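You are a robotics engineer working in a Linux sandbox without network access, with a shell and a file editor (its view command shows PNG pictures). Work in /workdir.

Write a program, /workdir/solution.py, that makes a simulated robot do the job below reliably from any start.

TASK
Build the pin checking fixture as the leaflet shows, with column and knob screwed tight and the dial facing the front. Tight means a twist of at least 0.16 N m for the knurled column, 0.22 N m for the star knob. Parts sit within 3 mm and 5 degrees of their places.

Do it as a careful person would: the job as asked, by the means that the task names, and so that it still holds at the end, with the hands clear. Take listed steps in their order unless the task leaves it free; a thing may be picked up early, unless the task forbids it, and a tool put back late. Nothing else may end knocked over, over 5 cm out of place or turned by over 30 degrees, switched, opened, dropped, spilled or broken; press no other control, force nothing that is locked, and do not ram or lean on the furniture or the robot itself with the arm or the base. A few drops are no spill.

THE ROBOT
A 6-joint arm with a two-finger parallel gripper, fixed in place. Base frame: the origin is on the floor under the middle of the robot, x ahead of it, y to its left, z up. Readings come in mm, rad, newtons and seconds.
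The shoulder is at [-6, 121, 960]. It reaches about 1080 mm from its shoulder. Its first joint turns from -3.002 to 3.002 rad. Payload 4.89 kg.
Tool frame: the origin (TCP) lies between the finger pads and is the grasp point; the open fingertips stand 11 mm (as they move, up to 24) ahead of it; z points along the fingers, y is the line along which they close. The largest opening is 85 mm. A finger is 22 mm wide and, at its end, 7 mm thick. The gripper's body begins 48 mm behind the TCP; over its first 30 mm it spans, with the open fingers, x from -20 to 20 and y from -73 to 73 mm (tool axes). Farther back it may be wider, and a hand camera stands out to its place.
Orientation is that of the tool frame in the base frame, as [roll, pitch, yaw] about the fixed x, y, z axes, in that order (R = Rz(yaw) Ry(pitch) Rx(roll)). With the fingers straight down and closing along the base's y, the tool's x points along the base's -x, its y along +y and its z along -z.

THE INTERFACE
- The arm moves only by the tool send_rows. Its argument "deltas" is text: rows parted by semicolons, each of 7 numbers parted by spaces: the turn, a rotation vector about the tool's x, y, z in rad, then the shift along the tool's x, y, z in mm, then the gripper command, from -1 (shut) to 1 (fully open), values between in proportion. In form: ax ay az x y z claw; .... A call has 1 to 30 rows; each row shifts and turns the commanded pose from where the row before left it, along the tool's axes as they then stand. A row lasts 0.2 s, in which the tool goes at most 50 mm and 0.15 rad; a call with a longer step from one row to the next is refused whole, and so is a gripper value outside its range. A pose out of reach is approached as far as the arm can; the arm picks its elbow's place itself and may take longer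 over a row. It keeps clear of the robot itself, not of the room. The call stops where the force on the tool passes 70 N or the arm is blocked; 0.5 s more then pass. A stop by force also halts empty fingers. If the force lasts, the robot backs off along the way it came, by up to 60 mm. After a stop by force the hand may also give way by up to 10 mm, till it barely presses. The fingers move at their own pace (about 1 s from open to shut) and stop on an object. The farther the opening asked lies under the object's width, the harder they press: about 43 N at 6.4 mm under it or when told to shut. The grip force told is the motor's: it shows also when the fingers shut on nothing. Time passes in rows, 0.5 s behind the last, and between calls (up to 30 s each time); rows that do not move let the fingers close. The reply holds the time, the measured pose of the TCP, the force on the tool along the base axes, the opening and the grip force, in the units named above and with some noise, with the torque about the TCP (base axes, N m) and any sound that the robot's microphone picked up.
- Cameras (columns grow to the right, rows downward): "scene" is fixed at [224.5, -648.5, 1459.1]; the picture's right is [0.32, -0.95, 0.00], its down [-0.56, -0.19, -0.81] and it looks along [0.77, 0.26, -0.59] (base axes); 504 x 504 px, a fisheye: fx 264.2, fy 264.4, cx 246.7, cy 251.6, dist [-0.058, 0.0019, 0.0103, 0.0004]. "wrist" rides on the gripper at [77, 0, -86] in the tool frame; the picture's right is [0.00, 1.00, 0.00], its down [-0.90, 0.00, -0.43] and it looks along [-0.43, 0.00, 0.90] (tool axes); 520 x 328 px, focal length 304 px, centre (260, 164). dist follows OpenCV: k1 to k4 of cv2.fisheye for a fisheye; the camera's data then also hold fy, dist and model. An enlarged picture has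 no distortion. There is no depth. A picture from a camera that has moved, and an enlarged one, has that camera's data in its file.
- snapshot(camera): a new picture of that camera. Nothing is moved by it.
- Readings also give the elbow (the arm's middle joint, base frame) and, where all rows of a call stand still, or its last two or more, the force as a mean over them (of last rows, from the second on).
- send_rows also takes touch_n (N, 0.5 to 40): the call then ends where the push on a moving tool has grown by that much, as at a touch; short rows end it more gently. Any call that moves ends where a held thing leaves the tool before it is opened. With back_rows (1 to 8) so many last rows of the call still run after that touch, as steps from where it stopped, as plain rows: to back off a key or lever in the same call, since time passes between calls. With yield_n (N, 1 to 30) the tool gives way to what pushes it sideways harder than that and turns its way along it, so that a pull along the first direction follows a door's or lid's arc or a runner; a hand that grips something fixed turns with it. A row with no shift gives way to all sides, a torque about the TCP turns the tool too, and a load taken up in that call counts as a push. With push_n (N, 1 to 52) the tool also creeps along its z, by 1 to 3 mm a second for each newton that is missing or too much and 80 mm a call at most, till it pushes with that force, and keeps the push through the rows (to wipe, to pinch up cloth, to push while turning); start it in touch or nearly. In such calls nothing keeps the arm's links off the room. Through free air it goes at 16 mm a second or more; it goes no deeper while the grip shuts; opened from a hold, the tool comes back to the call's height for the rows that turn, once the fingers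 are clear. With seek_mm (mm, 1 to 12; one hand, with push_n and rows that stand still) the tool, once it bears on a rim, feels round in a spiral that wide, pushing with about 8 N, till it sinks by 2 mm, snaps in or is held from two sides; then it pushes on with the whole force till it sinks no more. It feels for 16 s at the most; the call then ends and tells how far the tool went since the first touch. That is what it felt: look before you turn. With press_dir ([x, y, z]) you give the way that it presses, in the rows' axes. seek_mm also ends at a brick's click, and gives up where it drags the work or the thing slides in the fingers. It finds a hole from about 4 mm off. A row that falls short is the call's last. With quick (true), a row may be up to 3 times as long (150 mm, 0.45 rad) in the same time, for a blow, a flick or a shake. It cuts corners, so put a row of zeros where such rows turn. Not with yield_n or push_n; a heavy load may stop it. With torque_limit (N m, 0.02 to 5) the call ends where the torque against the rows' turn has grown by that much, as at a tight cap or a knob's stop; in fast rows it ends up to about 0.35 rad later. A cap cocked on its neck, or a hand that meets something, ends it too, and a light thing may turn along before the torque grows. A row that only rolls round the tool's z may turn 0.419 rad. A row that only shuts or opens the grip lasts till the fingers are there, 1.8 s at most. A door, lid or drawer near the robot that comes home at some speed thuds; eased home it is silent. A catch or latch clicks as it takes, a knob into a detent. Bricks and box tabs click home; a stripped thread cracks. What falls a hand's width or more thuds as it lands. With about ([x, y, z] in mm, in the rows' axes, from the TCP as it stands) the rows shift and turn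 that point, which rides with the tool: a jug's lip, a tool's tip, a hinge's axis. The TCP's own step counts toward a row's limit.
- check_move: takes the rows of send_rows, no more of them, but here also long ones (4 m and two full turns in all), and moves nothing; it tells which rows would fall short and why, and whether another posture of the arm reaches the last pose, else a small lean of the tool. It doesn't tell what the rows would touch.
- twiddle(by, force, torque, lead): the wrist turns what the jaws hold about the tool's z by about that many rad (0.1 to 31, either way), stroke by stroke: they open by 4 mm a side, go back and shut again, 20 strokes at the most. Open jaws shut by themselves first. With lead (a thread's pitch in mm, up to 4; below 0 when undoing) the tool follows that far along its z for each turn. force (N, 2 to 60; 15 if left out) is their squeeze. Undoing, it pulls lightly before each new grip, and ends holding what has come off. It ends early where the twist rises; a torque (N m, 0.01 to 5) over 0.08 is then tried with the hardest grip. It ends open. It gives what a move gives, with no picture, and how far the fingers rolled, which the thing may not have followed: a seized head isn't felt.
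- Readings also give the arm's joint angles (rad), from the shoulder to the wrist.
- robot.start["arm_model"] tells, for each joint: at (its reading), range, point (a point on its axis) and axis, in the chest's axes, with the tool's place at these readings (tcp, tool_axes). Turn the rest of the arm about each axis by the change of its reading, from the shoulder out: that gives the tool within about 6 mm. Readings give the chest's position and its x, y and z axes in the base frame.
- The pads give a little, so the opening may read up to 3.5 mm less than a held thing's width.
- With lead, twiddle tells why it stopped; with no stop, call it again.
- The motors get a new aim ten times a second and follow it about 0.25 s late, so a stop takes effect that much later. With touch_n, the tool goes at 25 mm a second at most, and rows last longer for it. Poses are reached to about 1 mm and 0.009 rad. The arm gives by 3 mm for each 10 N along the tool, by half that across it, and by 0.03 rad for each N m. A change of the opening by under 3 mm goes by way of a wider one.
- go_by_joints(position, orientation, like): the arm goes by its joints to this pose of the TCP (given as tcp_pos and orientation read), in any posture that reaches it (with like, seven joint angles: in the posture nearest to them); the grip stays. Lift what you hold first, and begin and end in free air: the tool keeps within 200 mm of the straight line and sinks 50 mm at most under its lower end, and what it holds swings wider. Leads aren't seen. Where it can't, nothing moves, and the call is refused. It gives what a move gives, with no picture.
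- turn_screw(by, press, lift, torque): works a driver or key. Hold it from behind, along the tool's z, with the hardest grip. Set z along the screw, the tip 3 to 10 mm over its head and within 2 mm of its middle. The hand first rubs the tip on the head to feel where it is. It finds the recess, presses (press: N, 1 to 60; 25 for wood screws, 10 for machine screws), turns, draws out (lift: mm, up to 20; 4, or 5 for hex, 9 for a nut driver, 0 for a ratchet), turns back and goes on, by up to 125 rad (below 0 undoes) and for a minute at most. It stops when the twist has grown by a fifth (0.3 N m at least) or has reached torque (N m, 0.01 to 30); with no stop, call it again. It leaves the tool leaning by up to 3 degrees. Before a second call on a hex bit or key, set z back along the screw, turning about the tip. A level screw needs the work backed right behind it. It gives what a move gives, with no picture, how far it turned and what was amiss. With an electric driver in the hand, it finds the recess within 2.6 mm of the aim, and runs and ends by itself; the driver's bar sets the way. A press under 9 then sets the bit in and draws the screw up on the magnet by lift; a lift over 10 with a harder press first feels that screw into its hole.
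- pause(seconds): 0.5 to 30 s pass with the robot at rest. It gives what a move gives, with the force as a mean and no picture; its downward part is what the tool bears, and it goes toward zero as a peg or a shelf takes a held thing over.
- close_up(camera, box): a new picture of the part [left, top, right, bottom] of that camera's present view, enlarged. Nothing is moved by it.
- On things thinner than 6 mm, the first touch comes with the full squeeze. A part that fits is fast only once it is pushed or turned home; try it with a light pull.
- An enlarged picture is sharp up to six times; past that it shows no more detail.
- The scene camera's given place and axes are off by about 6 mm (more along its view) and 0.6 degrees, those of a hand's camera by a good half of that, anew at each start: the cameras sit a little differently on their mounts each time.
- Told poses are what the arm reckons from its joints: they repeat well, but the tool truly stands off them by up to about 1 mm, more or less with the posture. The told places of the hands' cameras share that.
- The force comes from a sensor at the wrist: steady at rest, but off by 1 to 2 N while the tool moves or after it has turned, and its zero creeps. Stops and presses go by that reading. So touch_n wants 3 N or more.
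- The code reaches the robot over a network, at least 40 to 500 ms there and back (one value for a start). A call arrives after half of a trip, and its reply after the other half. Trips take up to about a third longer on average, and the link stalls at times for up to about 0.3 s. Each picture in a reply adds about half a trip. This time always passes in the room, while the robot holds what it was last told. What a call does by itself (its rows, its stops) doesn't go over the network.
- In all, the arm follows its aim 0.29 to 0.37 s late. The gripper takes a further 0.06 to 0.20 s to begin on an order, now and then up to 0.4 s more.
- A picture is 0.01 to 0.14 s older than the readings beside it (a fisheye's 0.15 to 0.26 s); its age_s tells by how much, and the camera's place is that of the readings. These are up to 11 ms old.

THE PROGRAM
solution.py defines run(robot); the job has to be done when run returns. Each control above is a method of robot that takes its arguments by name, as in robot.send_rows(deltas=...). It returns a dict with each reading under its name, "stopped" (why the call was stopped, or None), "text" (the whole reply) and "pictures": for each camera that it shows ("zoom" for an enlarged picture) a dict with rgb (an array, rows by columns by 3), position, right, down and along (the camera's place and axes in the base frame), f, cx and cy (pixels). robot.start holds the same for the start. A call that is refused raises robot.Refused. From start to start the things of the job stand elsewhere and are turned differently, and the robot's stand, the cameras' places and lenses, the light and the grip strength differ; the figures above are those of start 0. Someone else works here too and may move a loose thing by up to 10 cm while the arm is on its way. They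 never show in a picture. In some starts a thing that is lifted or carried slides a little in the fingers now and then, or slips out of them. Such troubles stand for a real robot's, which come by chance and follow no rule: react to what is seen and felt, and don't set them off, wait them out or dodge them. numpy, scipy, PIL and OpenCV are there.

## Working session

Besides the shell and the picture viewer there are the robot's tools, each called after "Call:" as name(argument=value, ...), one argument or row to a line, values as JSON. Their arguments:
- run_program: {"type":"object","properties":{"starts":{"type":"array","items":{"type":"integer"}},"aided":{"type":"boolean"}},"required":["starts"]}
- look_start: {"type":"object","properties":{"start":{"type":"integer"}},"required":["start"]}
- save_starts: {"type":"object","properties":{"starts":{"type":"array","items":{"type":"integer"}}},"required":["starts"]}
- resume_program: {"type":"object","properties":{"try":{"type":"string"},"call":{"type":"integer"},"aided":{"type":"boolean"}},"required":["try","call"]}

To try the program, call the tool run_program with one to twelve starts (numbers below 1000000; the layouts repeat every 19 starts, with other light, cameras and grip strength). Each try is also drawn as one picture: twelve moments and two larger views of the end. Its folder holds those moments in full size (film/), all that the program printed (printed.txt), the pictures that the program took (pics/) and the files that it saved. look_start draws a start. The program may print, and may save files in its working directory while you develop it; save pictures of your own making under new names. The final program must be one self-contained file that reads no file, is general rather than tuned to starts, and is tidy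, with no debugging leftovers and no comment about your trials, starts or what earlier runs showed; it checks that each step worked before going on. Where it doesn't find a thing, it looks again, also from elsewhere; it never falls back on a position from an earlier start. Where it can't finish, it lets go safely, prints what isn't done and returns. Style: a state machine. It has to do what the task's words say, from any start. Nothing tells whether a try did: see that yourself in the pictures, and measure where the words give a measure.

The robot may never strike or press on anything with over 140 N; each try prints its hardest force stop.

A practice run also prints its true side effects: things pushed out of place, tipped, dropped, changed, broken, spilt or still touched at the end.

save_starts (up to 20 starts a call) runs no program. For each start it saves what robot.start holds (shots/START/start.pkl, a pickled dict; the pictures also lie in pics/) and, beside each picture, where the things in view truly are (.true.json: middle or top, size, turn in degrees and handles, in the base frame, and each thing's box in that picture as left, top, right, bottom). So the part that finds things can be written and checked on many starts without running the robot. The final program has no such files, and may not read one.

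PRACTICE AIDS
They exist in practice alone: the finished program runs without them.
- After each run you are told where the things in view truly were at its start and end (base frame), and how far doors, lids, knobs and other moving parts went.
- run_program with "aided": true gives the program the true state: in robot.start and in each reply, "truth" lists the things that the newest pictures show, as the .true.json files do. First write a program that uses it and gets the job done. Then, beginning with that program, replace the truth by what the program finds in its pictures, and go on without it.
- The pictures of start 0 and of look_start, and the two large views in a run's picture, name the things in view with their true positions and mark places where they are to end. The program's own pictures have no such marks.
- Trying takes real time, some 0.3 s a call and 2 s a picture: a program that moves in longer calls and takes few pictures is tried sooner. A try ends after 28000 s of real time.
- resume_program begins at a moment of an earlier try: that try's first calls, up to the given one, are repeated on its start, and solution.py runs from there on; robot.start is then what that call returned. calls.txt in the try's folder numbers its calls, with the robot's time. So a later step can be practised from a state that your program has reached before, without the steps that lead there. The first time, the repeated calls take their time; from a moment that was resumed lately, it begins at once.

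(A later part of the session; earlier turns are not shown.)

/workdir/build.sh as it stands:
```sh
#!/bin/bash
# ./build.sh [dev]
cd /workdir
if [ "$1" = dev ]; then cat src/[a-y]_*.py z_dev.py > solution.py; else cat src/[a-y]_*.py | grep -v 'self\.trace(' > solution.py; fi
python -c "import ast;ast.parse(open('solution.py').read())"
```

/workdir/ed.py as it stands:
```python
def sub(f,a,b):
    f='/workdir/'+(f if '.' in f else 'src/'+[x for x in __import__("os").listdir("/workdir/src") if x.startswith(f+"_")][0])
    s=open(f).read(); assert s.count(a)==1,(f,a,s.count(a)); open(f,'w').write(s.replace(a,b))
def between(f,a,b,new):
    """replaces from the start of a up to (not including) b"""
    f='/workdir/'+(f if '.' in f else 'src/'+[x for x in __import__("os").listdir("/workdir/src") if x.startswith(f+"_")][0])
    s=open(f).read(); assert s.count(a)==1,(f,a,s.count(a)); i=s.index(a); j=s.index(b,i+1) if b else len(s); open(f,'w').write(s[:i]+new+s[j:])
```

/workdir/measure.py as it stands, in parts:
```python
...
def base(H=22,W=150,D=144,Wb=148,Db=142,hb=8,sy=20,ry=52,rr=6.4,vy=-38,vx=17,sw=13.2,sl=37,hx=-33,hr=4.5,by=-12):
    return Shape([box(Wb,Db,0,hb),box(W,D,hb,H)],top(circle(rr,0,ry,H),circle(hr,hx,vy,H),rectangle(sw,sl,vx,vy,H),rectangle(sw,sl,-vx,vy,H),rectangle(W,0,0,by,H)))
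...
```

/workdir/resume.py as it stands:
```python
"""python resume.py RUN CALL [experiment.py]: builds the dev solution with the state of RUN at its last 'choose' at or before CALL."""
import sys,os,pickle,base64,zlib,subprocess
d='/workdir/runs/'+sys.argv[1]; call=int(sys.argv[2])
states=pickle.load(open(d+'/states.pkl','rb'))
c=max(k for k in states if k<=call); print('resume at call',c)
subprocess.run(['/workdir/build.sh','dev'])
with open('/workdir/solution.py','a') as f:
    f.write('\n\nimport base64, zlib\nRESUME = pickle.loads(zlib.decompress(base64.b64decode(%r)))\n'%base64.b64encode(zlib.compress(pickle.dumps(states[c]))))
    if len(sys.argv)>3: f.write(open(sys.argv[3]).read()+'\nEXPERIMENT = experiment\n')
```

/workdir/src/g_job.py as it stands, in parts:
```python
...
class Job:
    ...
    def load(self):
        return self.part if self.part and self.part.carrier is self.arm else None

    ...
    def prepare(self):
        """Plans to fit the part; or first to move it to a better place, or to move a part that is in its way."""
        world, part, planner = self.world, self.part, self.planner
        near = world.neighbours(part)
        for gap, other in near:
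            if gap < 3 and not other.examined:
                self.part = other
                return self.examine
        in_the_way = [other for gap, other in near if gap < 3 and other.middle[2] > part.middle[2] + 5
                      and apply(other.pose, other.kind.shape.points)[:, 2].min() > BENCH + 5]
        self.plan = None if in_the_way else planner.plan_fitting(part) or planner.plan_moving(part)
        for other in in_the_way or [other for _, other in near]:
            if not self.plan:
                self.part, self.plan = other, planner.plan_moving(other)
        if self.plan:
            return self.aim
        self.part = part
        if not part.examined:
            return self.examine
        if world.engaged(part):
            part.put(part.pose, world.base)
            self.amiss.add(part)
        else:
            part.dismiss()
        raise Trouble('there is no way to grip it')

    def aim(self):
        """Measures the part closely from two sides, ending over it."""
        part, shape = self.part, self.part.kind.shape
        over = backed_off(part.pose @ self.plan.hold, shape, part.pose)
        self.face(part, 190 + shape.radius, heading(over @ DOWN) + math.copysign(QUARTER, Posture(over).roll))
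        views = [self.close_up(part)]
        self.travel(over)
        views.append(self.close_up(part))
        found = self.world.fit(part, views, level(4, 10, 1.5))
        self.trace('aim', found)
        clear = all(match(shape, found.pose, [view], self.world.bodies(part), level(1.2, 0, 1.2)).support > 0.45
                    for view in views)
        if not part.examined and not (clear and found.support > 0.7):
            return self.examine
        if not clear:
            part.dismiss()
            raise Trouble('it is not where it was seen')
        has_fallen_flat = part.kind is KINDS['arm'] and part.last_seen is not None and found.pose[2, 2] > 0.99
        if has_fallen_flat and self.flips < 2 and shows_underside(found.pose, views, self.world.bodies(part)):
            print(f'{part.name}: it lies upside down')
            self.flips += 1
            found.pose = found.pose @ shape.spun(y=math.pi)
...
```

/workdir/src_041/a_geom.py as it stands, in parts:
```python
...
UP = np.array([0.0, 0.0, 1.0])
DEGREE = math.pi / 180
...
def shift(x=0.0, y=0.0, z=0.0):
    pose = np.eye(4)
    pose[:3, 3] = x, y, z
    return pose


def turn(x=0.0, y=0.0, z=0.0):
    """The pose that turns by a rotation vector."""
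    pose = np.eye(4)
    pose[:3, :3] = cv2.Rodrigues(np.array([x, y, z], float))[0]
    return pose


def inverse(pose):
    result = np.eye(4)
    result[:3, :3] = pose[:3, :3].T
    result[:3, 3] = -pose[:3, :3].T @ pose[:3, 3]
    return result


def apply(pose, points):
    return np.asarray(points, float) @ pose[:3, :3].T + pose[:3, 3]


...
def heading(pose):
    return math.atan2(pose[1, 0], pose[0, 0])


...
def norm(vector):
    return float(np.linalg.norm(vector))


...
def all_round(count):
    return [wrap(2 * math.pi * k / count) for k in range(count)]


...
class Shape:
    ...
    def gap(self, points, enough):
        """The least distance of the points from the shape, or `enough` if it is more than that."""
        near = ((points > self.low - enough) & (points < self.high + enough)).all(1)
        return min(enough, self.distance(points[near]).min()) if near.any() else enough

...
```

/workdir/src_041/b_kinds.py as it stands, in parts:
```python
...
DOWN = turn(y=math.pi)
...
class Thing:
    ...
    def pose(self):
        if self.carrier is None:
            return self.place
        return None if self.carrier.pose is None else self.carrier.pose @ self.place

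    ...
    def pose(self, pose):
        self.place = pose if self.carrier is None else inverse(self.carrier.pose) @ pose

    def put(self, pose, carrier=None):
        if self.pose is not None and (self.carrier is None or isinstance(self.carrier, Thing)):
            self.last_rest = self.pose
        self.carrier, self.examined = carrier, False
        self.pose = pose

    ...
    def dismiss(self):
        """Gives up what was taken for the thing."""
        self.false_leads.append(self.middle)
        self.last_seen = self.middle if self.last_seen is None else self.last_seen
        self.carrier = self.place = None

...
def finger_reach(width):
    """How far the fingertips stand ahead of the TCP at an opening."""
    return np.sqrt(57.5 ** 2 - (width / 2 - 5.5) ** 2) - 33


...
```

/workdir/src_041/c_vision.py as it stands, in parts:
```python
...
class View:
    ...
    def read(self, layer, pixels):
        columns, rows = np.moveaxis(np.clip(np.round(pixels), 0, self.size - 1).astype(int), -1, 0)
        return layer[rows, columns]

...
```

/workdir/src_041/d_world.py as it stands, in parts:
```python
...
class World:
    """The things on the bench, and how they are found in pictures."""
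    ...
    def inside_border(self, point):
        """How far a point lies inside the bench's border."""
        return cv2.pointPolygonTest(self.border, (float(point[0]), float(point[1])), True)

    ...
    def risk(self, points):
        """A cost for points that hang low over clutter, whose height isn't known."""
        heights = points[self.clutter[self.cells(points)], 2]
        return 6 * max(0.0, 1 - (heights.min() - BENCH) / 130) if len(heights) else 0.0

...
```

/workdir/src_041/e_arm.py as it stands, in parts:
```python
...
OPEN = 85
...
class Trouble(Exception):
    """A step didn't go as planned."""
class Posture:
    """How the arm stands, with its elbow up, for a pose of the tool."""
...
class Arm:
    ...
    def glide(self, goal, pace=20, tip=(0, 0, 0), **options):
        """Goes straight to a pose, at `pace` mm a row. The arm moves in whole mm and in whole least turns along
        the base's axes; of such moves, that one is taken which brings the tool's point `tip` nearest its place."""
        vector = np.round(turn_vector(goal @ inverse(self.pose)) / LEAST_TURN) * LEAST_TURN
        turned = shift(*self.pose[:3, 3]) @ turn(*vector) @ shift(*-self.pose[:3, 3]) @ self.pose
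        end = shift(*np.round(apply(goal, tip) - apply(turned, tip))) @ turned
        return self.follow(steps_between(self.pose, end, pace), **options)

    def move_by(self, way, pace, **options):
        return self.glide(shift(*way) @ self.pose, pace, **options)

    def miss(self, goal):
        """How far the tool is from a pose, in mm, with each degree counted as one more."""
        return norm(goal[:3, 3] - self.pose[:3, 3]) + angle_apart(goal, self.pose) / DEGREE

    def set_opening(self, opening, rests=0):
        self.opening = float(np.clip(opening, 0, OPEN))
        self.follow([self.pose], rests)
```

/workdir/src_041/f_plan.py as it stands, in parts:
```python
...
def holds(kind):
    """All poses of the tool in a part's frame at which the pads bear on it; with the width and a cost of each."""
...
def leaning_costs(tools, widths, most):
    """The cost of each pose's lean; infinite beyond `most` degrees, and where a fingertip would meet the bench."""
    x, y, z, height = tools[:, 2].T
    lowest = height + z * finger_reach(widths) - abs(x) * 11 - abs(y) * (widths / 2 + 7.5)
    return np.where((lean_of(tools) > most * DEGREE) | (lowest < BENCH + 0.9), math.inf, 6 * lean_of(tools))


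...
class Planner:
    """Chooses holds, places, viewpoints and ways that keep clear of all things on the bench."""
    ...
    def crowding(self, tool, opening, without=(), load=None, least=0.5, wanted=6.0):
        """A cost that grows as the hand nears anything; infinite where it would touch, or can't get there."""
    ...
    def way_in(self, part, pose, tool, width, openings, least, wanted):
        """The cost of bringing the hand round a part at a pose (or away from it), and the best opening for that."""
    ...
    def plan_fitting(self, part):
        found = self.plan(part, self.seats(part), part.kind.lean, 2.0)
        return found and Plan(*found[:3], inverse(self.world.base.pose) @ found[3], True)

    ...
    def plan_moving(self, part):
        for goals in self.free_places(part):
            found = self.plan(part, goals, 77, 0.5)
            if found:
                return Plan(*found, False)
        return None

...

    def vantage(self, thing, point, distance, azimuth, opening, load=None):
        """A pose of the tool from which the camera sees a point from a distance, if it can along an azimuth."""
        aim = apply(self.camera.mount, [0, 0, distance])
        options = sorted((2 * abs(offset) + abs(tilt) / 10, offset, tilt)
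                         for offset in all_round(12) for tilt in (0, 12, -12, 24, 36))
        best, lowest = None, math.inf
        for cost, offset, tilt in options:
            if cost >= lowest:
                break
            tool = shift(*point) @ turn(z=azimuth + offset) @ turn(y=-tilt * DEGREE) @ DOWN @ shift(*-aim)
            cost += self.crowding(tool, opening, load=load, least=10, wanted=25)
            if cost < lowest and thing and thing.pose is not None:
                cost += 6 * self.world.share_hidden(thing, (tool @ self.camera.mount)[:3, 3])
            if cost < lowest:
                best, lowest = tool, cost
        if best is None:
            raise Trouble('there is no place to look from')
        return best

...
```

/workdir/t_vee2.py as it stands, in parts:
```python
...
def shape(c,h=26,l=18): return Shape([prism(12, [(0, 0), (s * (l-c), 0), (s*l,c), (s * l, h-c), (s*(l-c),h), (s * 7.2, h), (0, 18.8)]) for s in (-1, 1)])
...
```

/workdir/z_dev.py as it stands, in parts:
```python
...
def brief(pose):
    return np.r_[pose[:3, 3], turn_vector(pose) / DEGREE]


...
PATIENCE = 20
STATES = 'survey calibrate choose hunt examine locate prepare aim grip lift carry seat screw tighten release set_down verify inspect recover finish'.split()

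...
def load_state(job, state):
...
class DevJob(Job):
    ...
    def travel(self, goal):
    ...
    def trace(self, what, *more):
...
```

View /workdir/runs/047_start302/film.png

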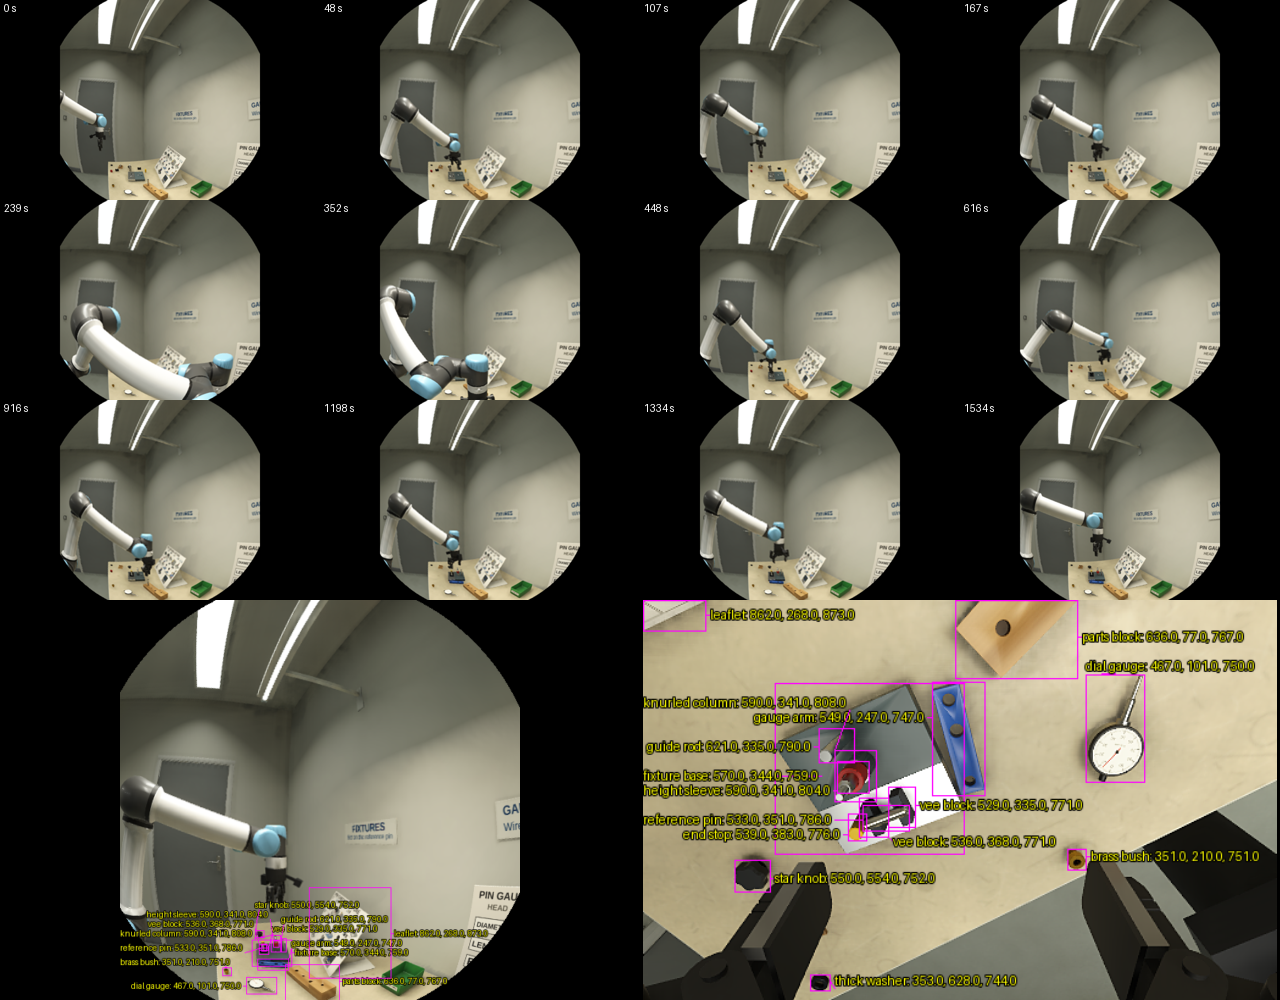

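```bash
cd /workdir && sed -n 1,155p src/b_kinds.py
```

```text
# ---------------------------------------------------------------- the things of the job

@dataclass
class Grip:
    """A way to hold a part. In each of its frames, y is the closing line and z the usual way in."""
    frames: list
    width: float
    depth: float            # how far the fingertips usually pass a frame's origin
    patch: np.ndarray       # (x, z) points of a frame at which a pad can bear on the part

    def turned(self, pose):
        return Grip([pose @ frame for frame in self.frames], self.width, self.depth, self.patch)


@dataclass(eq=False)
class Kind:
    shape: Shape
    paint: str
    painted: list = None    # the pieces that bear the paint, if not all
    sides: int = 1          # how often it looks the same in a turn about its z; 0 if it is round
    rests: list = field(default_factory=lambda: [np.eye(4)])   # poses on a flat top, the usual one first
    slants: list = ()       # attitudes from which it tips over into the usual one
    reversible: bool = False    # whether it is the same upside down
    doubles: list = ()      # moves after which it looks nearly the same
    grips: list = ()
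    stem: tuple = None      # the shapes of its stem and of its body, if that is round and can roll between the pads
    entry: float = 0.0      # the way from its first touch at the fixture to its seat
    drop: float = 0.0       # how far above its seat it is brought, for want of room for the fingers
    torque: tuple = None    # N m that it must be screwed to, and that are aimed at
    lean: float = 20.0      # degrees by which the hand may lean while fitting it
    tolerance: float = 2.3  # mm by which it may sit beside its seat
    mark: tuple = None      # the point at which that is measured, if not its middle

    def usual(self, pose):
        """Of the poses in which it looks just the same, the one nearest to a way in which it rests."""
        flips = [np.eye(4)] + self.reversible * [self.shape.spun(y=math.pi)]
        twins = [pose @ flip @ turn(z=angle) for flip in flips for angle in all_round(self.sides or 72)]
        return max(twins, key=lambda twin: max(twin[2, :3] @ rest[2, :3] for rest in self.rests) + twin[2, 2] / 100)


DOWN = turn(y=math.pi)
LAID = turn(x=-QUARTER)


def on_top(*loops):
    return [(loop, UP) for loop in loops]


def resting(shape, attitude):
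    return shift(z=-apply(attitude, shape.points)[:, 2].min()) @ attitude


def side_grip(bottom, top, tips, width, headings=all_round(24), breadth=0.0):
    """A grip from above on upright faces that run from bottom to top, with the fingertips at height `tips`."""
    middle = (max(bottom, tips) + min(top, tips + 24)) / 2
    patch = np.array(list(itertools.product(np.linspace(-breadth / 2, breadth / 2, 9 if breadth else 1),
                                            np.linspace(middle - top, middle - bottom, 33))))
    return Grip([shift(z=middle) @ turn(z=angle) @ DOWN for angle in headings], width, middle - tips, patch)


def end_grip(bottom, top, radius):
    """A grip on the two ends of a round part that lies on its side."""
    return Grip([shift(z=(bottom + top) / 2) @ turn(x=side) for side in (QUARTER, -QUARTER)], top - bottom, 4.5,
                circle(radius)[:, :2])


def loose_part(shape, paint, grips, attitudes, **more):
    return Kind(shape, paint, rests=[resting(shape, a) for a in attitudes], grips=grips, **more)


def make_kinds():
    upright, flipped = np.eye(4), turn(x=math.pi)
    along, across = (0, math.pi), (QUARTER, -QUARTER)

    base = Shape([box(147, 141, 0, 8), box(150, 144, 8, 24)],
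                 on_top(circle(6.2, 0, 52, 24), circle(4.25, -32.5, -38, 24), rectangle(150, 0, 0, -12, 24),
                        rectangle(150, 144, z=24),
                        rectangle(13.2, 37, 17, -38, 24), rectangle(13.2, 37, -17, -38, 24)),
                 [cylinder(4, 24, 38, (0, 1), y=20)])
    block = Shape([box(220, 60, 0, 26), box(66, 60, 26, 54, 77)],
                  on_top(circle(4.5, 76, 0, 54), circle(6.5, 10, 0, 26), circle(4.5, -35, 0, 26)))
    cradle = Shape([box(70, 50, 0, 5.5), box(8, 36, 5.5, 20, 18), box(8, 36, 5.5, 20, -18)])
    leaflet = Shape([prism(420, [(-96, 0), (96, 0), (40, 265)])])
    half_vee = np.array([(0, 0), (17.6, 0), (18, 0.4), (18, 25.6), (17.6, 26), (7.2, 26), (0, 18.8)])
    vee = Shape([prism(12, half_vee * [side, 1]) for side in (-1, 1)])
    stop = Shape([cylinder(4, 0, 12.5, (0.8, 0)), cylinder(7.5, 12.5, 49, (0.5, 1.1))])
    pin = Shape([cylinder(6, -24, 24, (0.8, 0.8))],
                [(circle(6, z=s * z), None) for s in (-1, 1) for z in (20, 21.1)]
                + [(circle(2.2, z=s * 24), s * UP) for s in (-1, 1)])
    column = Shape([cylinder(13, 0, 30), cylinder(7, 30, 69, (0, 3)), cylinder(4, 69, 86, (0, 1))])
    rod = Shape([cylinder(6, 0, 85, (1, 1))])
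    sleeve = Shape([cylinder(12, 0, 20, (0.5, 0.5))])
    arm = Shape([box(27.8, 116.8, 0, 13.8)],
                [(circle(radius, 0, y, z), normal) for radius, y in ((6.2, -45), (7.2, 13.2), (6.4, 45.3))
                 for z, normal in ((13.8, UP), (0, -UP))])
    washer = Shape([cylinder(13, 0, 9, (0.4, 0.4))])
    knob = Shape([cylinder(11, 0, 11), cylinder(16.4, 11, 25, (0, 2.6))]
                 + [cylinder(6, 11, 25, (0, 2.6), 13.7 * math.cos(a), 13.7 * math.sin(a)) for a in all_round(6)])
    bush = Shape([cylinder(6, 0, 12, (0.8, 0)), cylinder(10, 12, 22, (0.5, 0.5))],
                 [(circle(4.65, z=22), UP), (circle(4.3), -UP)])

    facing = turn(x=QUARTER)
    face = apply(facing, cylinder(25.3, 9.9, 10))
    dial = Shape([apply(facing, cylinder(26.5, -10, 5, (0.6, 0))), apply(facing, cylinder(28, 5, 10, (0, 1.2))),
                  cylinder(6, -31.5, -25), cylinder(4, -54.5, -25, (1.5, 0)), cylinder(2, -77, -54, (1.2, 0))],
                 [(apply(facing, circle(radius, z=z)), normal) for radius, z, normal in
                  ((25.3, 10, np.array([0, -1, 0])), (25.9, -10, np.array([0, 1, 0])), (28, 5, None))],
                 [cylinder(4, 26.3, 36.5, (0, 0.8))])
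    by_bezel = side_grip(5, 10, -4.5, 56).turned(facing)
    by_body = side_grip(-5, 10, 0, 53).turned(facing @ flipped)
    by_middle = Grip([turn(z=angle) @ turn(y=QUARTER) for angle in all_round(24)], 12, 5,
                     np.c_[np.linspace(-12, 12, 25), np.zeros(25)])
    by_sides = [side_grip(0, 14, 2.5, 28, across, 40).turned(shift(y=y)) for y in (0, -35, 35)]
    by_flats = [side_grip(2, 14, 3, 14, across, 20).turned(shift(0, -10, 7) @ turn(y=side)) for side in across]

    return {
        'base': Kind(base, 'slate', [box(150, 84, 8, 24, y=30)]),
        'block': Kind(block, 'wood'),
        'cradle': Kind(cradle, 'wood', sides=2),
        'leaflet': Kind(leaflet, 'white'),
        'vee': loose_part(vee, 'dark', [side_grip(0, 22, 11, 12, across, 30), side_grip(0, 26, 11, 36, along, 10)],
                          [upright, turn(y=QUARTER), LAID, flipped], entry=6, sides=2, doubles=[shift(z=26) @ flipped]),
        'stop': loose_part(stop, 'yellow', [side_grip(13, 48, 35, 15), end_grip(0, 49, 3)], [upright, LAID, flipped],
                           entry=12.5, painted=stop.pieces[1:], sides=0),
        'pin': loose_part(pin, 'steel', [by_middle, side_grip(-23, 23, 8, 12), end_grip(-24, 24, 4)], [LAID],
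                          entry=3, drop=6, sides=0, slants=[turn(x=-QUARTER / 2)], reversible=True,
                          doubles=[shift(z=2.5), shift(z=-2.5)]),
        'column': loose_part(column, 'steel', [side_grip(0, 30, 17, 26), side_grip(31, 66, 36, 14)],
                             [upright, LAID], entry=14, torque=(0.16, 0.34), lean=1, sides=0),
        'rod': loose_part(rod, 'steel', [side_grip(1, 84, 56, 12)], [upright, LAID], entry=16, sides=0, reversible=True),
        'sleeve': loose_part(sleeve, 'red', [side_grip(0.5, 19.5, 4, 24), end_grip(0, 20, 9)], [upright, LAID],
                             entry=56, sides=0, reversible=True),
        'arm': loose_part(arm, 'blue', [by_sides[0], *by_flats, *by_sides[1:]],
                          [upright, turn(y=QUARTER), LAID, facing], entry=36, reversible=True,
                          slants=[turn(y=side / 2) for side in across], doubles=[turn(z=math.pi)], tolerance=2.0,
                          mark=(0, -45, 7)),
        'washer': loose_part(washer, 'dark', [side_grip(0.5, 8.5, 1.5, 26)], [upright, LAID], entry=22, sides=0,
                             reversible=True),
        'knob': loose_part(knob, 'dark', [side_grip(11, 22.5, 10, 35.5, all_round(6), 14),
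                                          side_grip(-11, 0, -9, 22).turned(flipped)],
                           [upright, LAID, flipped], entry=13, torque=(0.22, 0.27), lean=1, sides=6,
                           doubles=[turn(z=20 * DEGREE), turn(z=-20 * DEGREE)]),
        'bush': loose_part(bush, 'yellow', [side_grip(12.5, 21.5, 13.5, 20), side_grip(-12, -1, -10, 12).turned(flipped)],
                           [upright, LAID, flipped], entry=12, sides=0, tolerance=2.9),
        'dial': loose_part(dial, 'white', [by_bezel, by_body], [LAID, facing], entry=45.5, lean=50, painted=[face],
                           doubles=[turn(y=5 * DEGREE), turn(y=-5 * DEGREE)], tolerance=2.9, mark=(0, 0, -35),
                           stem=(Shape(dial.pieces[2:]), Shape(dial.pieces[:2]))),
    }


KINDS = make_kinds()
```

```bash
cd /workdir && grep -n "no way to grip" runs/*/trace.txt runs/*/printed.txt | cut -d: -f1,3- | sort | uniq -c | awk '{$1=$1};1' | cut -c1-130 | tail -40; for f in $(grep -l "no way to grip" runs/*/trace.txt); do echo $f $(tail -1 $f | cut -c1-50); done | tail -30
```

```text
2 runs/019_start1/trace.txt:reference pin, prepare: there is no way to grip it
2 runs/026_start1/trace.txt:height sleeve, prepare: there is no way to grip it
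2 runs/027_start11/trace.txt:reference pin, prepare: there is no way to grip it
2 runs/027_start13/trace.txt:reference pin, prepare: there is no way to grip it
2 runs/028_start50/trace.txt:gauge arm, prepare: there is no way to grip it
4 runs/028_start51/trace.txt:knurled column, prepare: there is no way to grip it
1 runs/029_start58/trace.txt:dial gauge, prepare: there is no way to grip it
1 runs/029_start66/trace.txt:guide rod, prepare: there is no way to grip it
1 runs/029_start71/trace.txt:gauge arm, prepare: there is no way to grip it
2 runs/029_start72/trace.txt:reference pin, prepare: there is no way to grip it
1 runs/041_start202/printed.txt:reference pin, prepare: there is no way to grip it
1 runs/041_start205/printed.txt:thick washer, prepare: there is no way to grip it
9 runs/047_start302/trace.txt:gauge arm, prepare: there is no way to grip it
runs/019_start1/trace.txt Not done: reference pin, knurled column, guide rod
runs/026_start1/trace.txt Not done: height sleeve, star knob, brass bush, di
runs/027_start11/trace.txt Not done: reference pin
runs/027_start13/trace.txt Not done: reference pin, knurled column, guide rod
runs/028_start50/trace.txt Not done: gauge arm, thick washer, star knob, bras
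runs/028_start51/trace.txt Not done: knurled column, guide rod, height sleeve
runs/029_start58/trace.txt Not done: dial gauge
runs/029_start66/trace.txt Not done: height sleeve, gauge arm, thick washer,
runs/029_start71/trace.txt The fixture is built.
runs/029_start72/trace.txt Not done: reference pin, knurled column, guide rod
runs/047_start302/trace.txt Not done: gauge arm, thick washer, star knob, bras
```

```bash
cd /workdir && grep -n "class Shape" -A75 src/a_geom.py | cut -d- -f2- | cut -c1-150; grep -n "def all_round" -A3 src/a_geom.py; grep -n "def circle" -A4 src/a_geom.py
```

```text
117:class Shape:
    """A union of convex pieces. `loops` are (points, normal) of rims and borders that show on its faces, or
    with no normal, of grooves round it; `studs` are pieces whose outline shows against the others."""

    def __init__(self, pieces, loops=(), studs=()):
        self.groups = [list(pieces)] + [[stud] for stud in studs]
        self.pieces = list(pieces) + list(studs)
        self.loops = list(loops)
        self.points = np.vstack(self.pieces)
        self.low, self.high = self.points.min(0), self.points.max(0)
        self.middle = (self.low + self.high) / 2
        self.radius = np.linalg.norm(self.points - self.middle, axis=1).max()
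        bulk = max(self.pieces, key=lambda piece: np.ptp(piece, axis=0).prod())
        self.pivot = (bulk.min(0) + bulk.max(0)) / 2 if len(self.pieces) > 2 else self.middle

    def planes(self):
        return [np.unique(ConvexHull(piece).equations.round(4), axis=0) for piece in self.pieces]

    def cloud(self):
        sizes = [np.ptp(piece, axis=0).prod() ** (1 / 3) for piece in self.pieces]
        return np.vstack([skin(piece, np.clip(size / 6, 3, 10)) for piece, size in zip(self.pieces, sizes)])

    def spun(self, x=0.0, y=0.0, z=0.0):
        """The pose that turns the shape about its middle."""
        return shift(*self.middle) @ turn(x, y, z) @ shift(*-self.middle)

    def distance(self, points):
        """A lower bound of each point's distance from the shape; below zero inside."""
        return np.min([(points @ p[:, :3].T + p[:, 3]).max(1) for p in self.planes], axis=0)

    def gap(self, points, enough):
        """The least distance of the points from the shape, or `enough` if it is more than that."""
        near = ((points > self.low - enough) & (points < self.high + enough)).all(1)
        return min(enough, self.distance(points[near]).min()) if near.any() else enough

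    def covers(self, points, eye, margin):
        """Which points the shape, grown by the margin, hides from the eye."""
        rays = eye - points
        rays /= np.linalg.norm(rays, axis=1, keepdims=True)
        near = np.linalg.norm(np.cross(self.middle - points, rays), axis=1) < self.radius + margin
        hidden = np.zeros(len(points), bool)
        for planes in self.planes if near.any() else ():
            slope = rays[near] @ planes[:, :3].T + 1e-9
            crossing = (margin - points[near] @ planes[:, :3].T - planes[:, 3]) / slope
            enters = np.where(slope < 0, crossing, 1.5).max(1)
            hidden[near] |= enters < np.where(slope > 0, crossing, np.inf).min(1)
        return hidden
78:def all_round(count):
79-    return [wrap(2 * math.pi * k / count) for k in range(count)]
80-
81-
82:def circle(radius, x=0.0, y=0.0, z=0.0):
83-    angles = np.array(all_round(32))
84-    return np.c_[x + radius * np.cos(angles), y + radius * np.sin(angles), np.full(len(angles), float(z))]
85-
86-
```

```bash
cd /workdir && python - <<'E'
from ed import sub
sub('f','''    def vantage(self,''','''    def ways_out(self, part):
        """The level ways along which a part can slide to where it can be gripped, the best first."""
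        world, (tools, widths, costs) = self.world, holds(part.kind)
        usual = np.argsort(costs + leaning_costs(part.pose @ tools, widths, 62))[:40]
        cloud, choices = apply(part.pose, part.kind.shape.cloud) + 2 * UP, []
        for length, angle in itertools.product((25, 50, 80), all_round(24)):
            way = apply(turn(z=angle), [length, 0, 0])
            blocked = any(world.gap(cloud + step, 1, [part]) < -1.5 for step in np.linspace(0, way, length // 4))
            if not blocked and world.inside_border(part.middle + way) > 40:
                end = shift(*way) @ part.pose
                room = min(self.way_in(part, end, end @ tools[k], widths[k], [widths[k] + 16], 3, 10)[0] for k in usual)
                choices.append((room + length / 20 + world.risk(cloud + way), way))
        return [way for cost, way in sorted(choices, key=lambda choice: choice[0]) if cost < math.inf]

    def plan_dragging(self, part):
        """For a part that has no room round it: a pose at which the shut fingertips bear on its top, and a way out."""
        cloud, weight = (apply(part.pose, points) for points in (part.kind.shape.cloud, part.kind.shape.pivot))
        for way in self.ways_out(part)[:8]:
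            best, lowest = None, math.inf
            for angle, x, y in itertools.product(all_round(24), (0, -5, 5), (0, -5, 5)):
                tool = shift(*weight[:2]) @ turn(z=angle) @ shift(x, y) @ DOWN
                under = (abs(apply(inverse(tool), cloud)[:, :2]) < [9, 6]).all(1)
                tool = shift(z=cloud[under, 2].max(initial=0) + finger_reach(0)) @ tool
                steps = [*np.linspace(0, way, 6), 25 * UP, 60 * UP]
                cost = max(self.crowding(shift(*step) @ tool, 0, [part], least=1.5) for step in steps)
                cost += math.hypot(x, y) / 3 + abs(Posture(tool).roll) / 2
                if cost < lowest:
                    best, lowest = tool, cost
            if best is not None:
                return best, way
        raise Trouble('there is no way to grip it or to drag it out')

    def vantage(self,''')
sub('g','''            self.amiss.add(part)
        else:
            part.dismiss()
        raise Trouble('there is no way to grip it')
''','''            self.amiss.add(part)
        elif any(norm(part.middle - lead) < 5 for lead in part.false_leads):
            return self.drag
        else:
            part.dismiss()
        raise Trouble('there is no way to grip it')

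    def drag(self):
        """Drags a part that was twice found without room round it into the open, with the fingertips on its top."""
        arm, part = self.arm, self.part
        press, way = self.planner.plan_dragging(part)
        self.planner.shunned.append(press)
        part.examined = False
        arm.set_opening(0)
        self.travel(shift(z=60) @ press)
        arm.glide(shift(z=20) @ press, 10)
        if not arm.glide(shift(z=-8) @ press, 1, touch_n=4) or arm.miss(press) > 5:
            raise Trouble('the fingertips do not meet its top')
        self.trace('press', press)
        arm.move_by(way, 2, push_n=7)
        self.trace('dragged', shift(*way) @ press)
        part.put(shift(*(arm.pose - press)[:2, 3]) @ part.pose)
        arm.move_by(80 * UP, 10)
        arm.set_opening(OPEN)
        return self.examine
''')
E
sed -i "s/examine locate prepare aim/examine locate prepare drag aim/" z_dev.py
cat > t_drag.py <<'E'
import pickle,time,sys,types
src=''.join(open('/workdir/src/'+f).read() for f in sorted(__import__('os').listdir('/workdir/src')) if f.endswith('.py'))+open('/workdir/z_dev.py').read()
exec(src)
S=pickle.load(open('/workdir/runs/047_start302/states.pkl','rb'))
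job=types.SimpleNamespace(world=World(),camera=types.SimpleNamespace(plain=types.SimpleNamespace()))
load_state(job,S[459]); w=job.world; P=Planner(w,None)
def show(part):
    t=time.time(); a=P.plan_fitting(part) or P.plan_moving(part); t1=time.time()
    if a: print(part.name,'grippable %.1fs'%(t1-t)); return
    try:
        press,way=P.plan_dragging(part); print(part.name,'press',(inverse(w.base.pose)@press)[:3,3].round(),'head',round(heading(inverse(w.base.pose)@press@DOWN)/DEGREE),'way',(w.base.pose[:3,:3].T@way).round(),'%.1fs %.1fs'%(t1-t,time.time()-t1))
    except Trouble as e: print(part.name,e,'%.1fs'%(time.time()-t1))
arm=w.named['gauge arm']; print(brief(inverse(w.base.pose)@arm.pose)); show(arm)
B=w.base.pose
def lay(name,rest,x,y,z,ang):
    p=w.named[name]; keep=(p.carrier,p.place); r=p.kind.rests[rest]; m=apply(r,p.kind.shape.middle)*[1,1,0]
    p.carrier=None; p.place=B@shift(x,y,z)@turn(z=ang*DEGREE)@shift(*-m)@r
    print((x,y,z,ang),'gap %.1f'%w.gap(apply(p.pose,p.kind.shape.cloud)+2*UP,9,[p]),end=' '); show(p); p.carrier,p.place=keep
arm.place=shift(0,-200)@arm.place
lay('guide rod',1,-81.5,0,0,0); lay('guide rod',1,0,78.5,0,90)
lay('gauge arm',0,-89.5,0,0,0); lay('gauge arm',0,0,86.5,0,90)
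lay('thick washer',0,0,-6.5,24,0); lay('thick washer',0,26.5,20,24,0);lay('thick washer',0,20,-5,24,0)
lay('knurled column',1,-88.5,0,0,0); lay('star knob',0,-96,0,0,0); lay('dial gauge',0,-104,0,0,0); lay('brass bush',1,0,-6.5,24,90)
E
OMP_NUM_THREADS=1 python t_drag.py
```

```text
[99.18 -3.32 -0.02 -0.01 -0.01 -8.52]
gauge arm press [99. -3. 38.] head 115 way [24. -8.  0.] 4.7s 7.2s
(-81.5, 0, 0, 0) gap 0.5 guide rod there is no way to grip it or to drag it out 18.9s
(0, 78.5, 0, 90) gap 0.5 guide rod there is no way to grip it or to drag it out 16.0s
(-89.5, 0, 0, 0) gap 0.6 gauge arm press [-94.   2.  38.] head 160 way [-32.  38.  -0.] 2.9s 7.7s
(0, 86.5, 0, 90) gap 0.6 gauge arm press [-2. 91. 38.] head 115 way [-9. 49. -0.] 2.7s 6.2s
(0, -6.5, 24, 0) gap 0.8 thick washer grippable 1.4s
(26.5, 20, 24, 0) gap 0.6 thick washer grippable 1.0s
(20, -5, 24, 0) gap 2.0 thick washer grippable 3.7s
(-88.5, 0, 0, 0) gap 0.5 knurled column press [-89. -28.  50.] head 85 way [-32.  38.  -0.] 2.3s 6.9s
(-96, 0, 0, 0) gap 1.3 star knob grippable 0.2s
(-104, 0, 0, 0) gap 1.0 dial gauge grippable 4.4s
(0, -6.5, 24, 90) gap 2.0 brass bush press [  3. -13.  68.] head 70 way [-75.  27.  -0.] 4.8s 20.0s
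```

```bash
cd /workdir && python - <<'E'
from ed import sub
sub('f','itertools.product(all_round(24), (0, -5, 5), (0, -5, 5)):','itertools.product(all_round(24), (0, -4, 4, -8, 8), (0, -4, 4)):')
sub('f','< [9, 6]).all(1)','< [10, 6]).all(1)')
E
OMP_NUM_THREADS=1 python t_drag.py; python resume.py 047_start302 461
```

```text
[99.18 -3.32 -0.02 -0.01 -0.01 -8.52]
gauge arm press [99. -3. 38.] head 115 way [24. -8.  0.] 4.6s 8.8s
(-81.5, 0, 0, 0) gap 0.5 guide rod press [-90.  -3.  36.] head 175 way [-41.  28.  -0.] 0.3s 6.4s
(0, 78.5, 0, 90) gap 0.5 guide rod press [-3. 87. 36.] head -95 way [-9. 49. -0.] 0.2s 6.6s
(-89.5, 0, 0, 0) gap 0.6 gauge arm press [-93.   1.  38.] head 160 way [-32.  38.  -0.] 3.3s 10.3s
(0, 86.5, 0, 90) gap 0.6 gauge arm press [-2. 90. 38.] head 115 way [-9. 49. -0.] 3.0s 8.5s
(0, -6.5, 24, 0) gap 0.8 thick washer grippable 1.7s
(26.5, 20, 24, 0) gap 0.6 thick washer grippable 1.1s
(20, -5, 24, 0) gap 2.0 thick washer grippable 4.3s
(-88.5, 0, 0, 0) gap 0.5 knurled column press [-89. -28.  50.] head 85 way [-32.  38.  -0.] 3.2s 11.0s
(-96, 0, 0, 0) gap 1.3 star knob grippable 0.3s
(-104, 0, 0, 0) gap 1.0 dial gauge grippable 6.9s
(0, -6.5, 24, 90) gap 2.0 brass bush press [ -1. -10.  68.] head 70 way [-47.  17.  -0.] 6.4s 23.0s
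resume at call 461
```

Call:
resume_program(
  try="047_start302",
  call=461,
  aided=true,
)

```text
start 302: the program ran to its end; ended at 2360 s after 290 calls; force stops 0; side effects: none; picture: runs/048_start302/film.png
truly, at the start (base frame, mm): fixture base middle [570.0, 344.0, 759.0], turned -101.0 degrees; vee block middle [644.0, 498.0, 753.0], turned -107.0 degrees; vee block middle [406.0, 492.0, 753.0], turned 97.0 degrees; reference pin middle [452.0, 580.0, 763.0], turned -15.0 degrees; end stop middle [683.0, 405.0, 764.0], turned 0.0 degrees; guide rod middle [619.0, 155.0, 788.0], turned -78.0 degrees; height sleeve middle [347.0, 473.0, 750.0], turned -139.0 degrees; gauge arm middle [412.0, -27.0, 747.0], turned 38.0 degrees; thick washer middle [353.0, 628.0, 744.0], turned -107.0 degrees; brass bush middle [351.0, 210.0, 751.0], turned -74.0 degrees; dial gauge middle [467.0, 101.0, 750.0], turned 46.0 degrees; knurled column middle [544.0, 487.0, 783.0], turned 59.0 degrees; star knob middle [550.0, 554.0, 752.0], turned -51.0 degrees; pin cradle middle [452.0, 580.0, 750.0], turned -105.0 degrees
truly, at the end (base frame, mm): fixture base middle [570.0, 344.0, 759.0], turned -101.0 degrees; vee block middle [529.0, 335.0, 771.0], turned -101.0 degrees; vee block middle [536.0, 368.0, 771.0], turned -101.0 degrees; reference pin middle [533.0, 351.0, 786.0], turned -11.0 degrees; guide rod middle [621.0, 335.0, 790.0], turned -85.0 degrees; height sleeve middle [590.0, 341.0, 804.0], turned 121.0 degrees; gauge arm middle [506.0, -190.0, 753.0], turned -92.0 degrees; brass bush middle [351.0, 210.0, 751.0], turned -74.0 degrees; dial gauge middle [467.0, 101.0, 750.0], turned 46.0 degrees; knurled column middle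 [590.0, 341.0, 808.0], turned -38.0 degrees; star knob middle [550.0, 554.0, 752.0], turned -51.0 degrees; diameter gauge head middle [705.0, -265.0, 788.0], turned -90.0 degrees; blue plug middle [575.0, -175.0, 747.0], turned -90.0 degrees; blue plug middle [575.0, -313.0, 747.0], turned -90.0 degrees; length gauge head middle [705.0, -365.0, 788.0], turned -90.0 degrees; green plug middle [575.0, -368.0, 747.0], turned -90.0 degrees
```

```bash
cd /workdir && ./build.sh; d=$(ls -d runs/048*); head -50 $d/trace.txt | cut -c1-220; tail -3 $d/trace.txt; python ev.py $(basename $d)
```

```text
>> <lambda>  call 2 t=1127
>> choose  call 2 t=1127
>> hunt gauge arm call 2 t=1127
>> examine gauge arm call 8 t=1142
   examine 0.95 [550. 247. 747.] tilt 0 TRUE d=0.5 tilt 0
>> choose gauge arm call 15 t=1165
>> prepare gauge arm call 15 t=1165
>> drag gauge arm call 15 t=1165
   press off [ 0.28  0.22 -0.04 -0.1   0.03  0.16] F [-0.2  0.1 -0.2] w 0.0 stopped in row 24: touch 
   dragged off [ 1.98  0.27  0.96  0.16 -0.49  0.22] F [1.3 1.4 9.5] w 0.0  
>> examine gauge arm call 22 t=1206
   examine 0.93 [549. 247. 747.] tilt 0 TRUE d=0.4 tilt 0
>> choose gauge arm call 28 t=1220
>> prepare gauge arm call 28 t=1220
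>> drag gauge arm call 28 t=1220
   press off [-0.08  0.68 -0.14  0.08 -0.16  0.1 ] F [ 0.3 -0.5  0.1] w 0.0 stopped in row 23: touch 
   dragged off [ 2.02  0.53  0.56  0.27 -0.64 -0.01] F [1.7 0.9 7.5] w 0.0  
>> examine gauge arm call 35 t=1260
   examine 0.95 [549. 247. 747.] tilt 0 TRUE d=0.4 tilt 0
>> choose gauge arm call 41 t=1274
>> prepare gauge arm call 41 t=1274
>> drag gauge arm call 41 t=1274
   press off [-0.29 -0.35 -0.04  0.2  -0.05 -0.22] F [-0.4 -0.5 -0.1] w 0.0 stopped in row 23: touch 
   dragged off [ 0.71 -0.9  -5.04  0.2  -0.05 -0.22] F [-0.2  0.2 -0.1] w 0.0  
>> examine gauge arm call 48 t=1315
   examine 0.92 [549. 247. 747.] tilt 0 TRUE d=0.3 tilt 0
>> choose gauge arm call 54 t=1328
>> prepare gauge arm call 54 t=1328
>> drag gauge arm call 54 t=1328
   press off [ 0.15 -0.15 -0.14  0.41  0.3   0.01] F [-0.3 -0.1  0.5] w 0.0 stopped in row 23: touch 
   dragged off [ 1.35 -1.6  -0.64  0.06  0.1   0.01] F [ 0.1 -1.5  4.1] w 0.0  
>> examine gauge arm call 61 t=1370
   examine 0.94 [549. 247. 747.] tilt 0 TRUE d=0.5 tilt 0
>> choose gauge arm call 67 t=1383
>> prepare gauge arm call 67 t=1383
>> drag gauge arm call 67 t=1383
   press off [ 0.2   0.46 -0.24 -0.14  0.19  0.01] F [ 0.4 -0.4 -0.2] w 0.0 stopped in row 24: touch 
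   dragged off [ 1.9   1.21  0.16  0.15 -0.1   0.13] F [-0.4  2.7  6.8] w 0.0  
>> examine gauge arm call 74 t=1427
   examine 0.97 [549. 247. 747.] tilt 0 TRUE d=0.4 tilt 0
>> choose gauge arm call 80 t=1441
>> prepare gauge arm call 80 t=1441
>> drag gauge arm call 80 t=1441
   press off [-0.63 -0.11 -0.24 -0.06  0.35 -0.51] F [-0.2  0.3  0.8] w 0.0 stopped in row 24: touch 
   dragged off [ 0.87 -0.36  0.36  0.23  0.06 -0.56] F [1.8 1.4 7.3] w 0.0  
>> examine gauge arm call 87 t=1485
   examine 0.93 [549. 247. 747.] tilt 0 TRUE d=0.3 tilt 0
>> choose gauge arm call 93 t=1499
>> prepare gauge arm call 93 t=1499
>> drag gauge arm call 93 t=1499
   set down off [ 0.11 -0.   13.63  0.07  0.17 -0.08] F [ 0.  -0.2  0.3] w 28.0 stopped in row 4: touch 
>> finish gauge arm call 289 t=2358
Not done: gauge arm, thick washer, star knob, brass bush, dial gauge
048_start302 FAIL arm d541.7 t30 y9 BAD; washer d383.0 t0 y0 BAD; knob d238.4 t0 y0 BAD; bush d242.2 t0 y0 BAD; gauge d276.8 t90 y147 BAD | Not done: gauge arm, thick washer, star knob, brass bush, di
```

```bash
cd /workdir && d=runs/048_start302; sed -n '50,400p' $d/trace.txt | grep -v ">> choose\|>> examine\|>> prepare\|load s=\|>> drag\|press off" | cut -c1-170
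```

```text
   dragged off [ 1.64  0.23  0.56  0.15 -0.31 -0.13] F [0.5 0.5 6.3] w 0.0  
   examine 0.93 [549. 247. 747.] tilt 0 TRUE d=0.4 tilt 0
   dragged off [ 2.17 -0.26  0.46  0.11 -0.27  0.22] F [1.6 0.  7.7] w 0.0  
   examine 0.97 [549. 246. 747.] tilt 0 TRUE d=0.8 tilt 0
   dragged off [ 1.59  0.2   0.36  0.46 -0.51  0.2 ] F [1.2 1.9 8.7] w 0.0  
   examine 0.96 [549. 246. 747.] tilt 0 TRUE d=0.8 tilt 0
   dragged off [ 1.83  0.13  0.66  0.12 -0.66  0.03] F [1.  2.1 9.5] w 0.0  
   examine 0.94 [549. 246. 747.] tilt 0 TRUE d=0.9 tilt 0
   dragged off [ 2.05  1.11  0.56  0.24 -0.45  0.19] F [1.9 1.5 8. ] w 0.0  
   examine 0.97 [549. 246. 747.] tilt 0 TRUE d=0.8 tilt 0
   dragged off [ 1.63 -0.32  0.26  0.05 -0.2  -0.21] F [1.2 1.3 8.2] w 0.0  
   examine 0.94 [549. 246. 747.] tilt 0 TRUE d=0.7 tilt 0
   dragged off [ 1.85  0.67  0.46  0.33 -0.12 -0.  ] F [1.7 1.8 8.7] w 0.0  
   examine 0.95 [549. 246. 747.] tilt 0 TRUE d=0.8 tilt 0
   dragged off [ 2.36  0.68  0.56  0.46 -0.62  0.11] F [1.3 2.7 8.9] w 0.0  
   examine 0.97 [549. 246. 747.] tilt 0 TRUE d=0.8 tilt 0
   dragged off [ 2.27 -1.21  0.26  0.31 -0.31 -0.32] F [ 1.4 -0.3  6.2] w 0.0  
   examine 0.89 [549. 246. 747.] tilt 0 TRUE d=0.9 tilt 0
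   dragged off [ 1.01 -0.5  -3.44  0.06  0.51 -0.21] F [ 0.  -0.3 -0.7] w 0.0  
   examine 0.93 [549. 246. 747.] tilt 0 TRUE d=0.8 tilt 0
   dragged off [ 1.06  1.13  0.06  0.22 -0.35  0.21] F [-0.7  3.   7.7] w 0.0  
   examine 0.93 [549. 246. 747.] tilt 0 TRUE d=0.9 tilt 0
   dragged off [ 1.89 -0.02  0.56  0.35 -0.22  0.03] F [1.3 1.7 9.4] w 0.0  
   examine 0.96 [549. 246. 747.] tilt 0 TRUE d=0.9 tilt 0
   dragged off [ 0.34 -0.5  -2.84  0.2  -0.05  0.22] F [ 1.1 -0.6 -0.1] w 0.0  
   examine 0.93 [549. 245. 747.] tilt 0 TRUE d=0.6 tilt 0
   plan gauge arm MOVE w 28 open 36 lean pick 38 tips [ 0.  47.6 11.5] goal [ 505. -185.  740.    0.    0.  -90.]
>> aim gauge arm call 271 t=2311
   aim s=0.83 seen=1.00 [-0.04 -0.42  0.19  0.   -0.    0.02]
>> grip gauge arm call 275 t=2326
   grip off [-0.34 -1.25  1.06  0.21 -0.16 -0.09] F [0.79 0.   0.63] w 28.0  
>> lift gauge arm call 280 t=2336
>> set_down gauge arm call 281 t=2339
   set down off [ 0.11 -0.   13.63  0.07  0.17 -0.08] F [ 0.  -0.2  0.3] w 28.0 stopped in row 4: touch 
>> finish gauge arm call 289 t=2358
Not done: gauge arm, thick washer, star knob, brass bush, dial gauge
```

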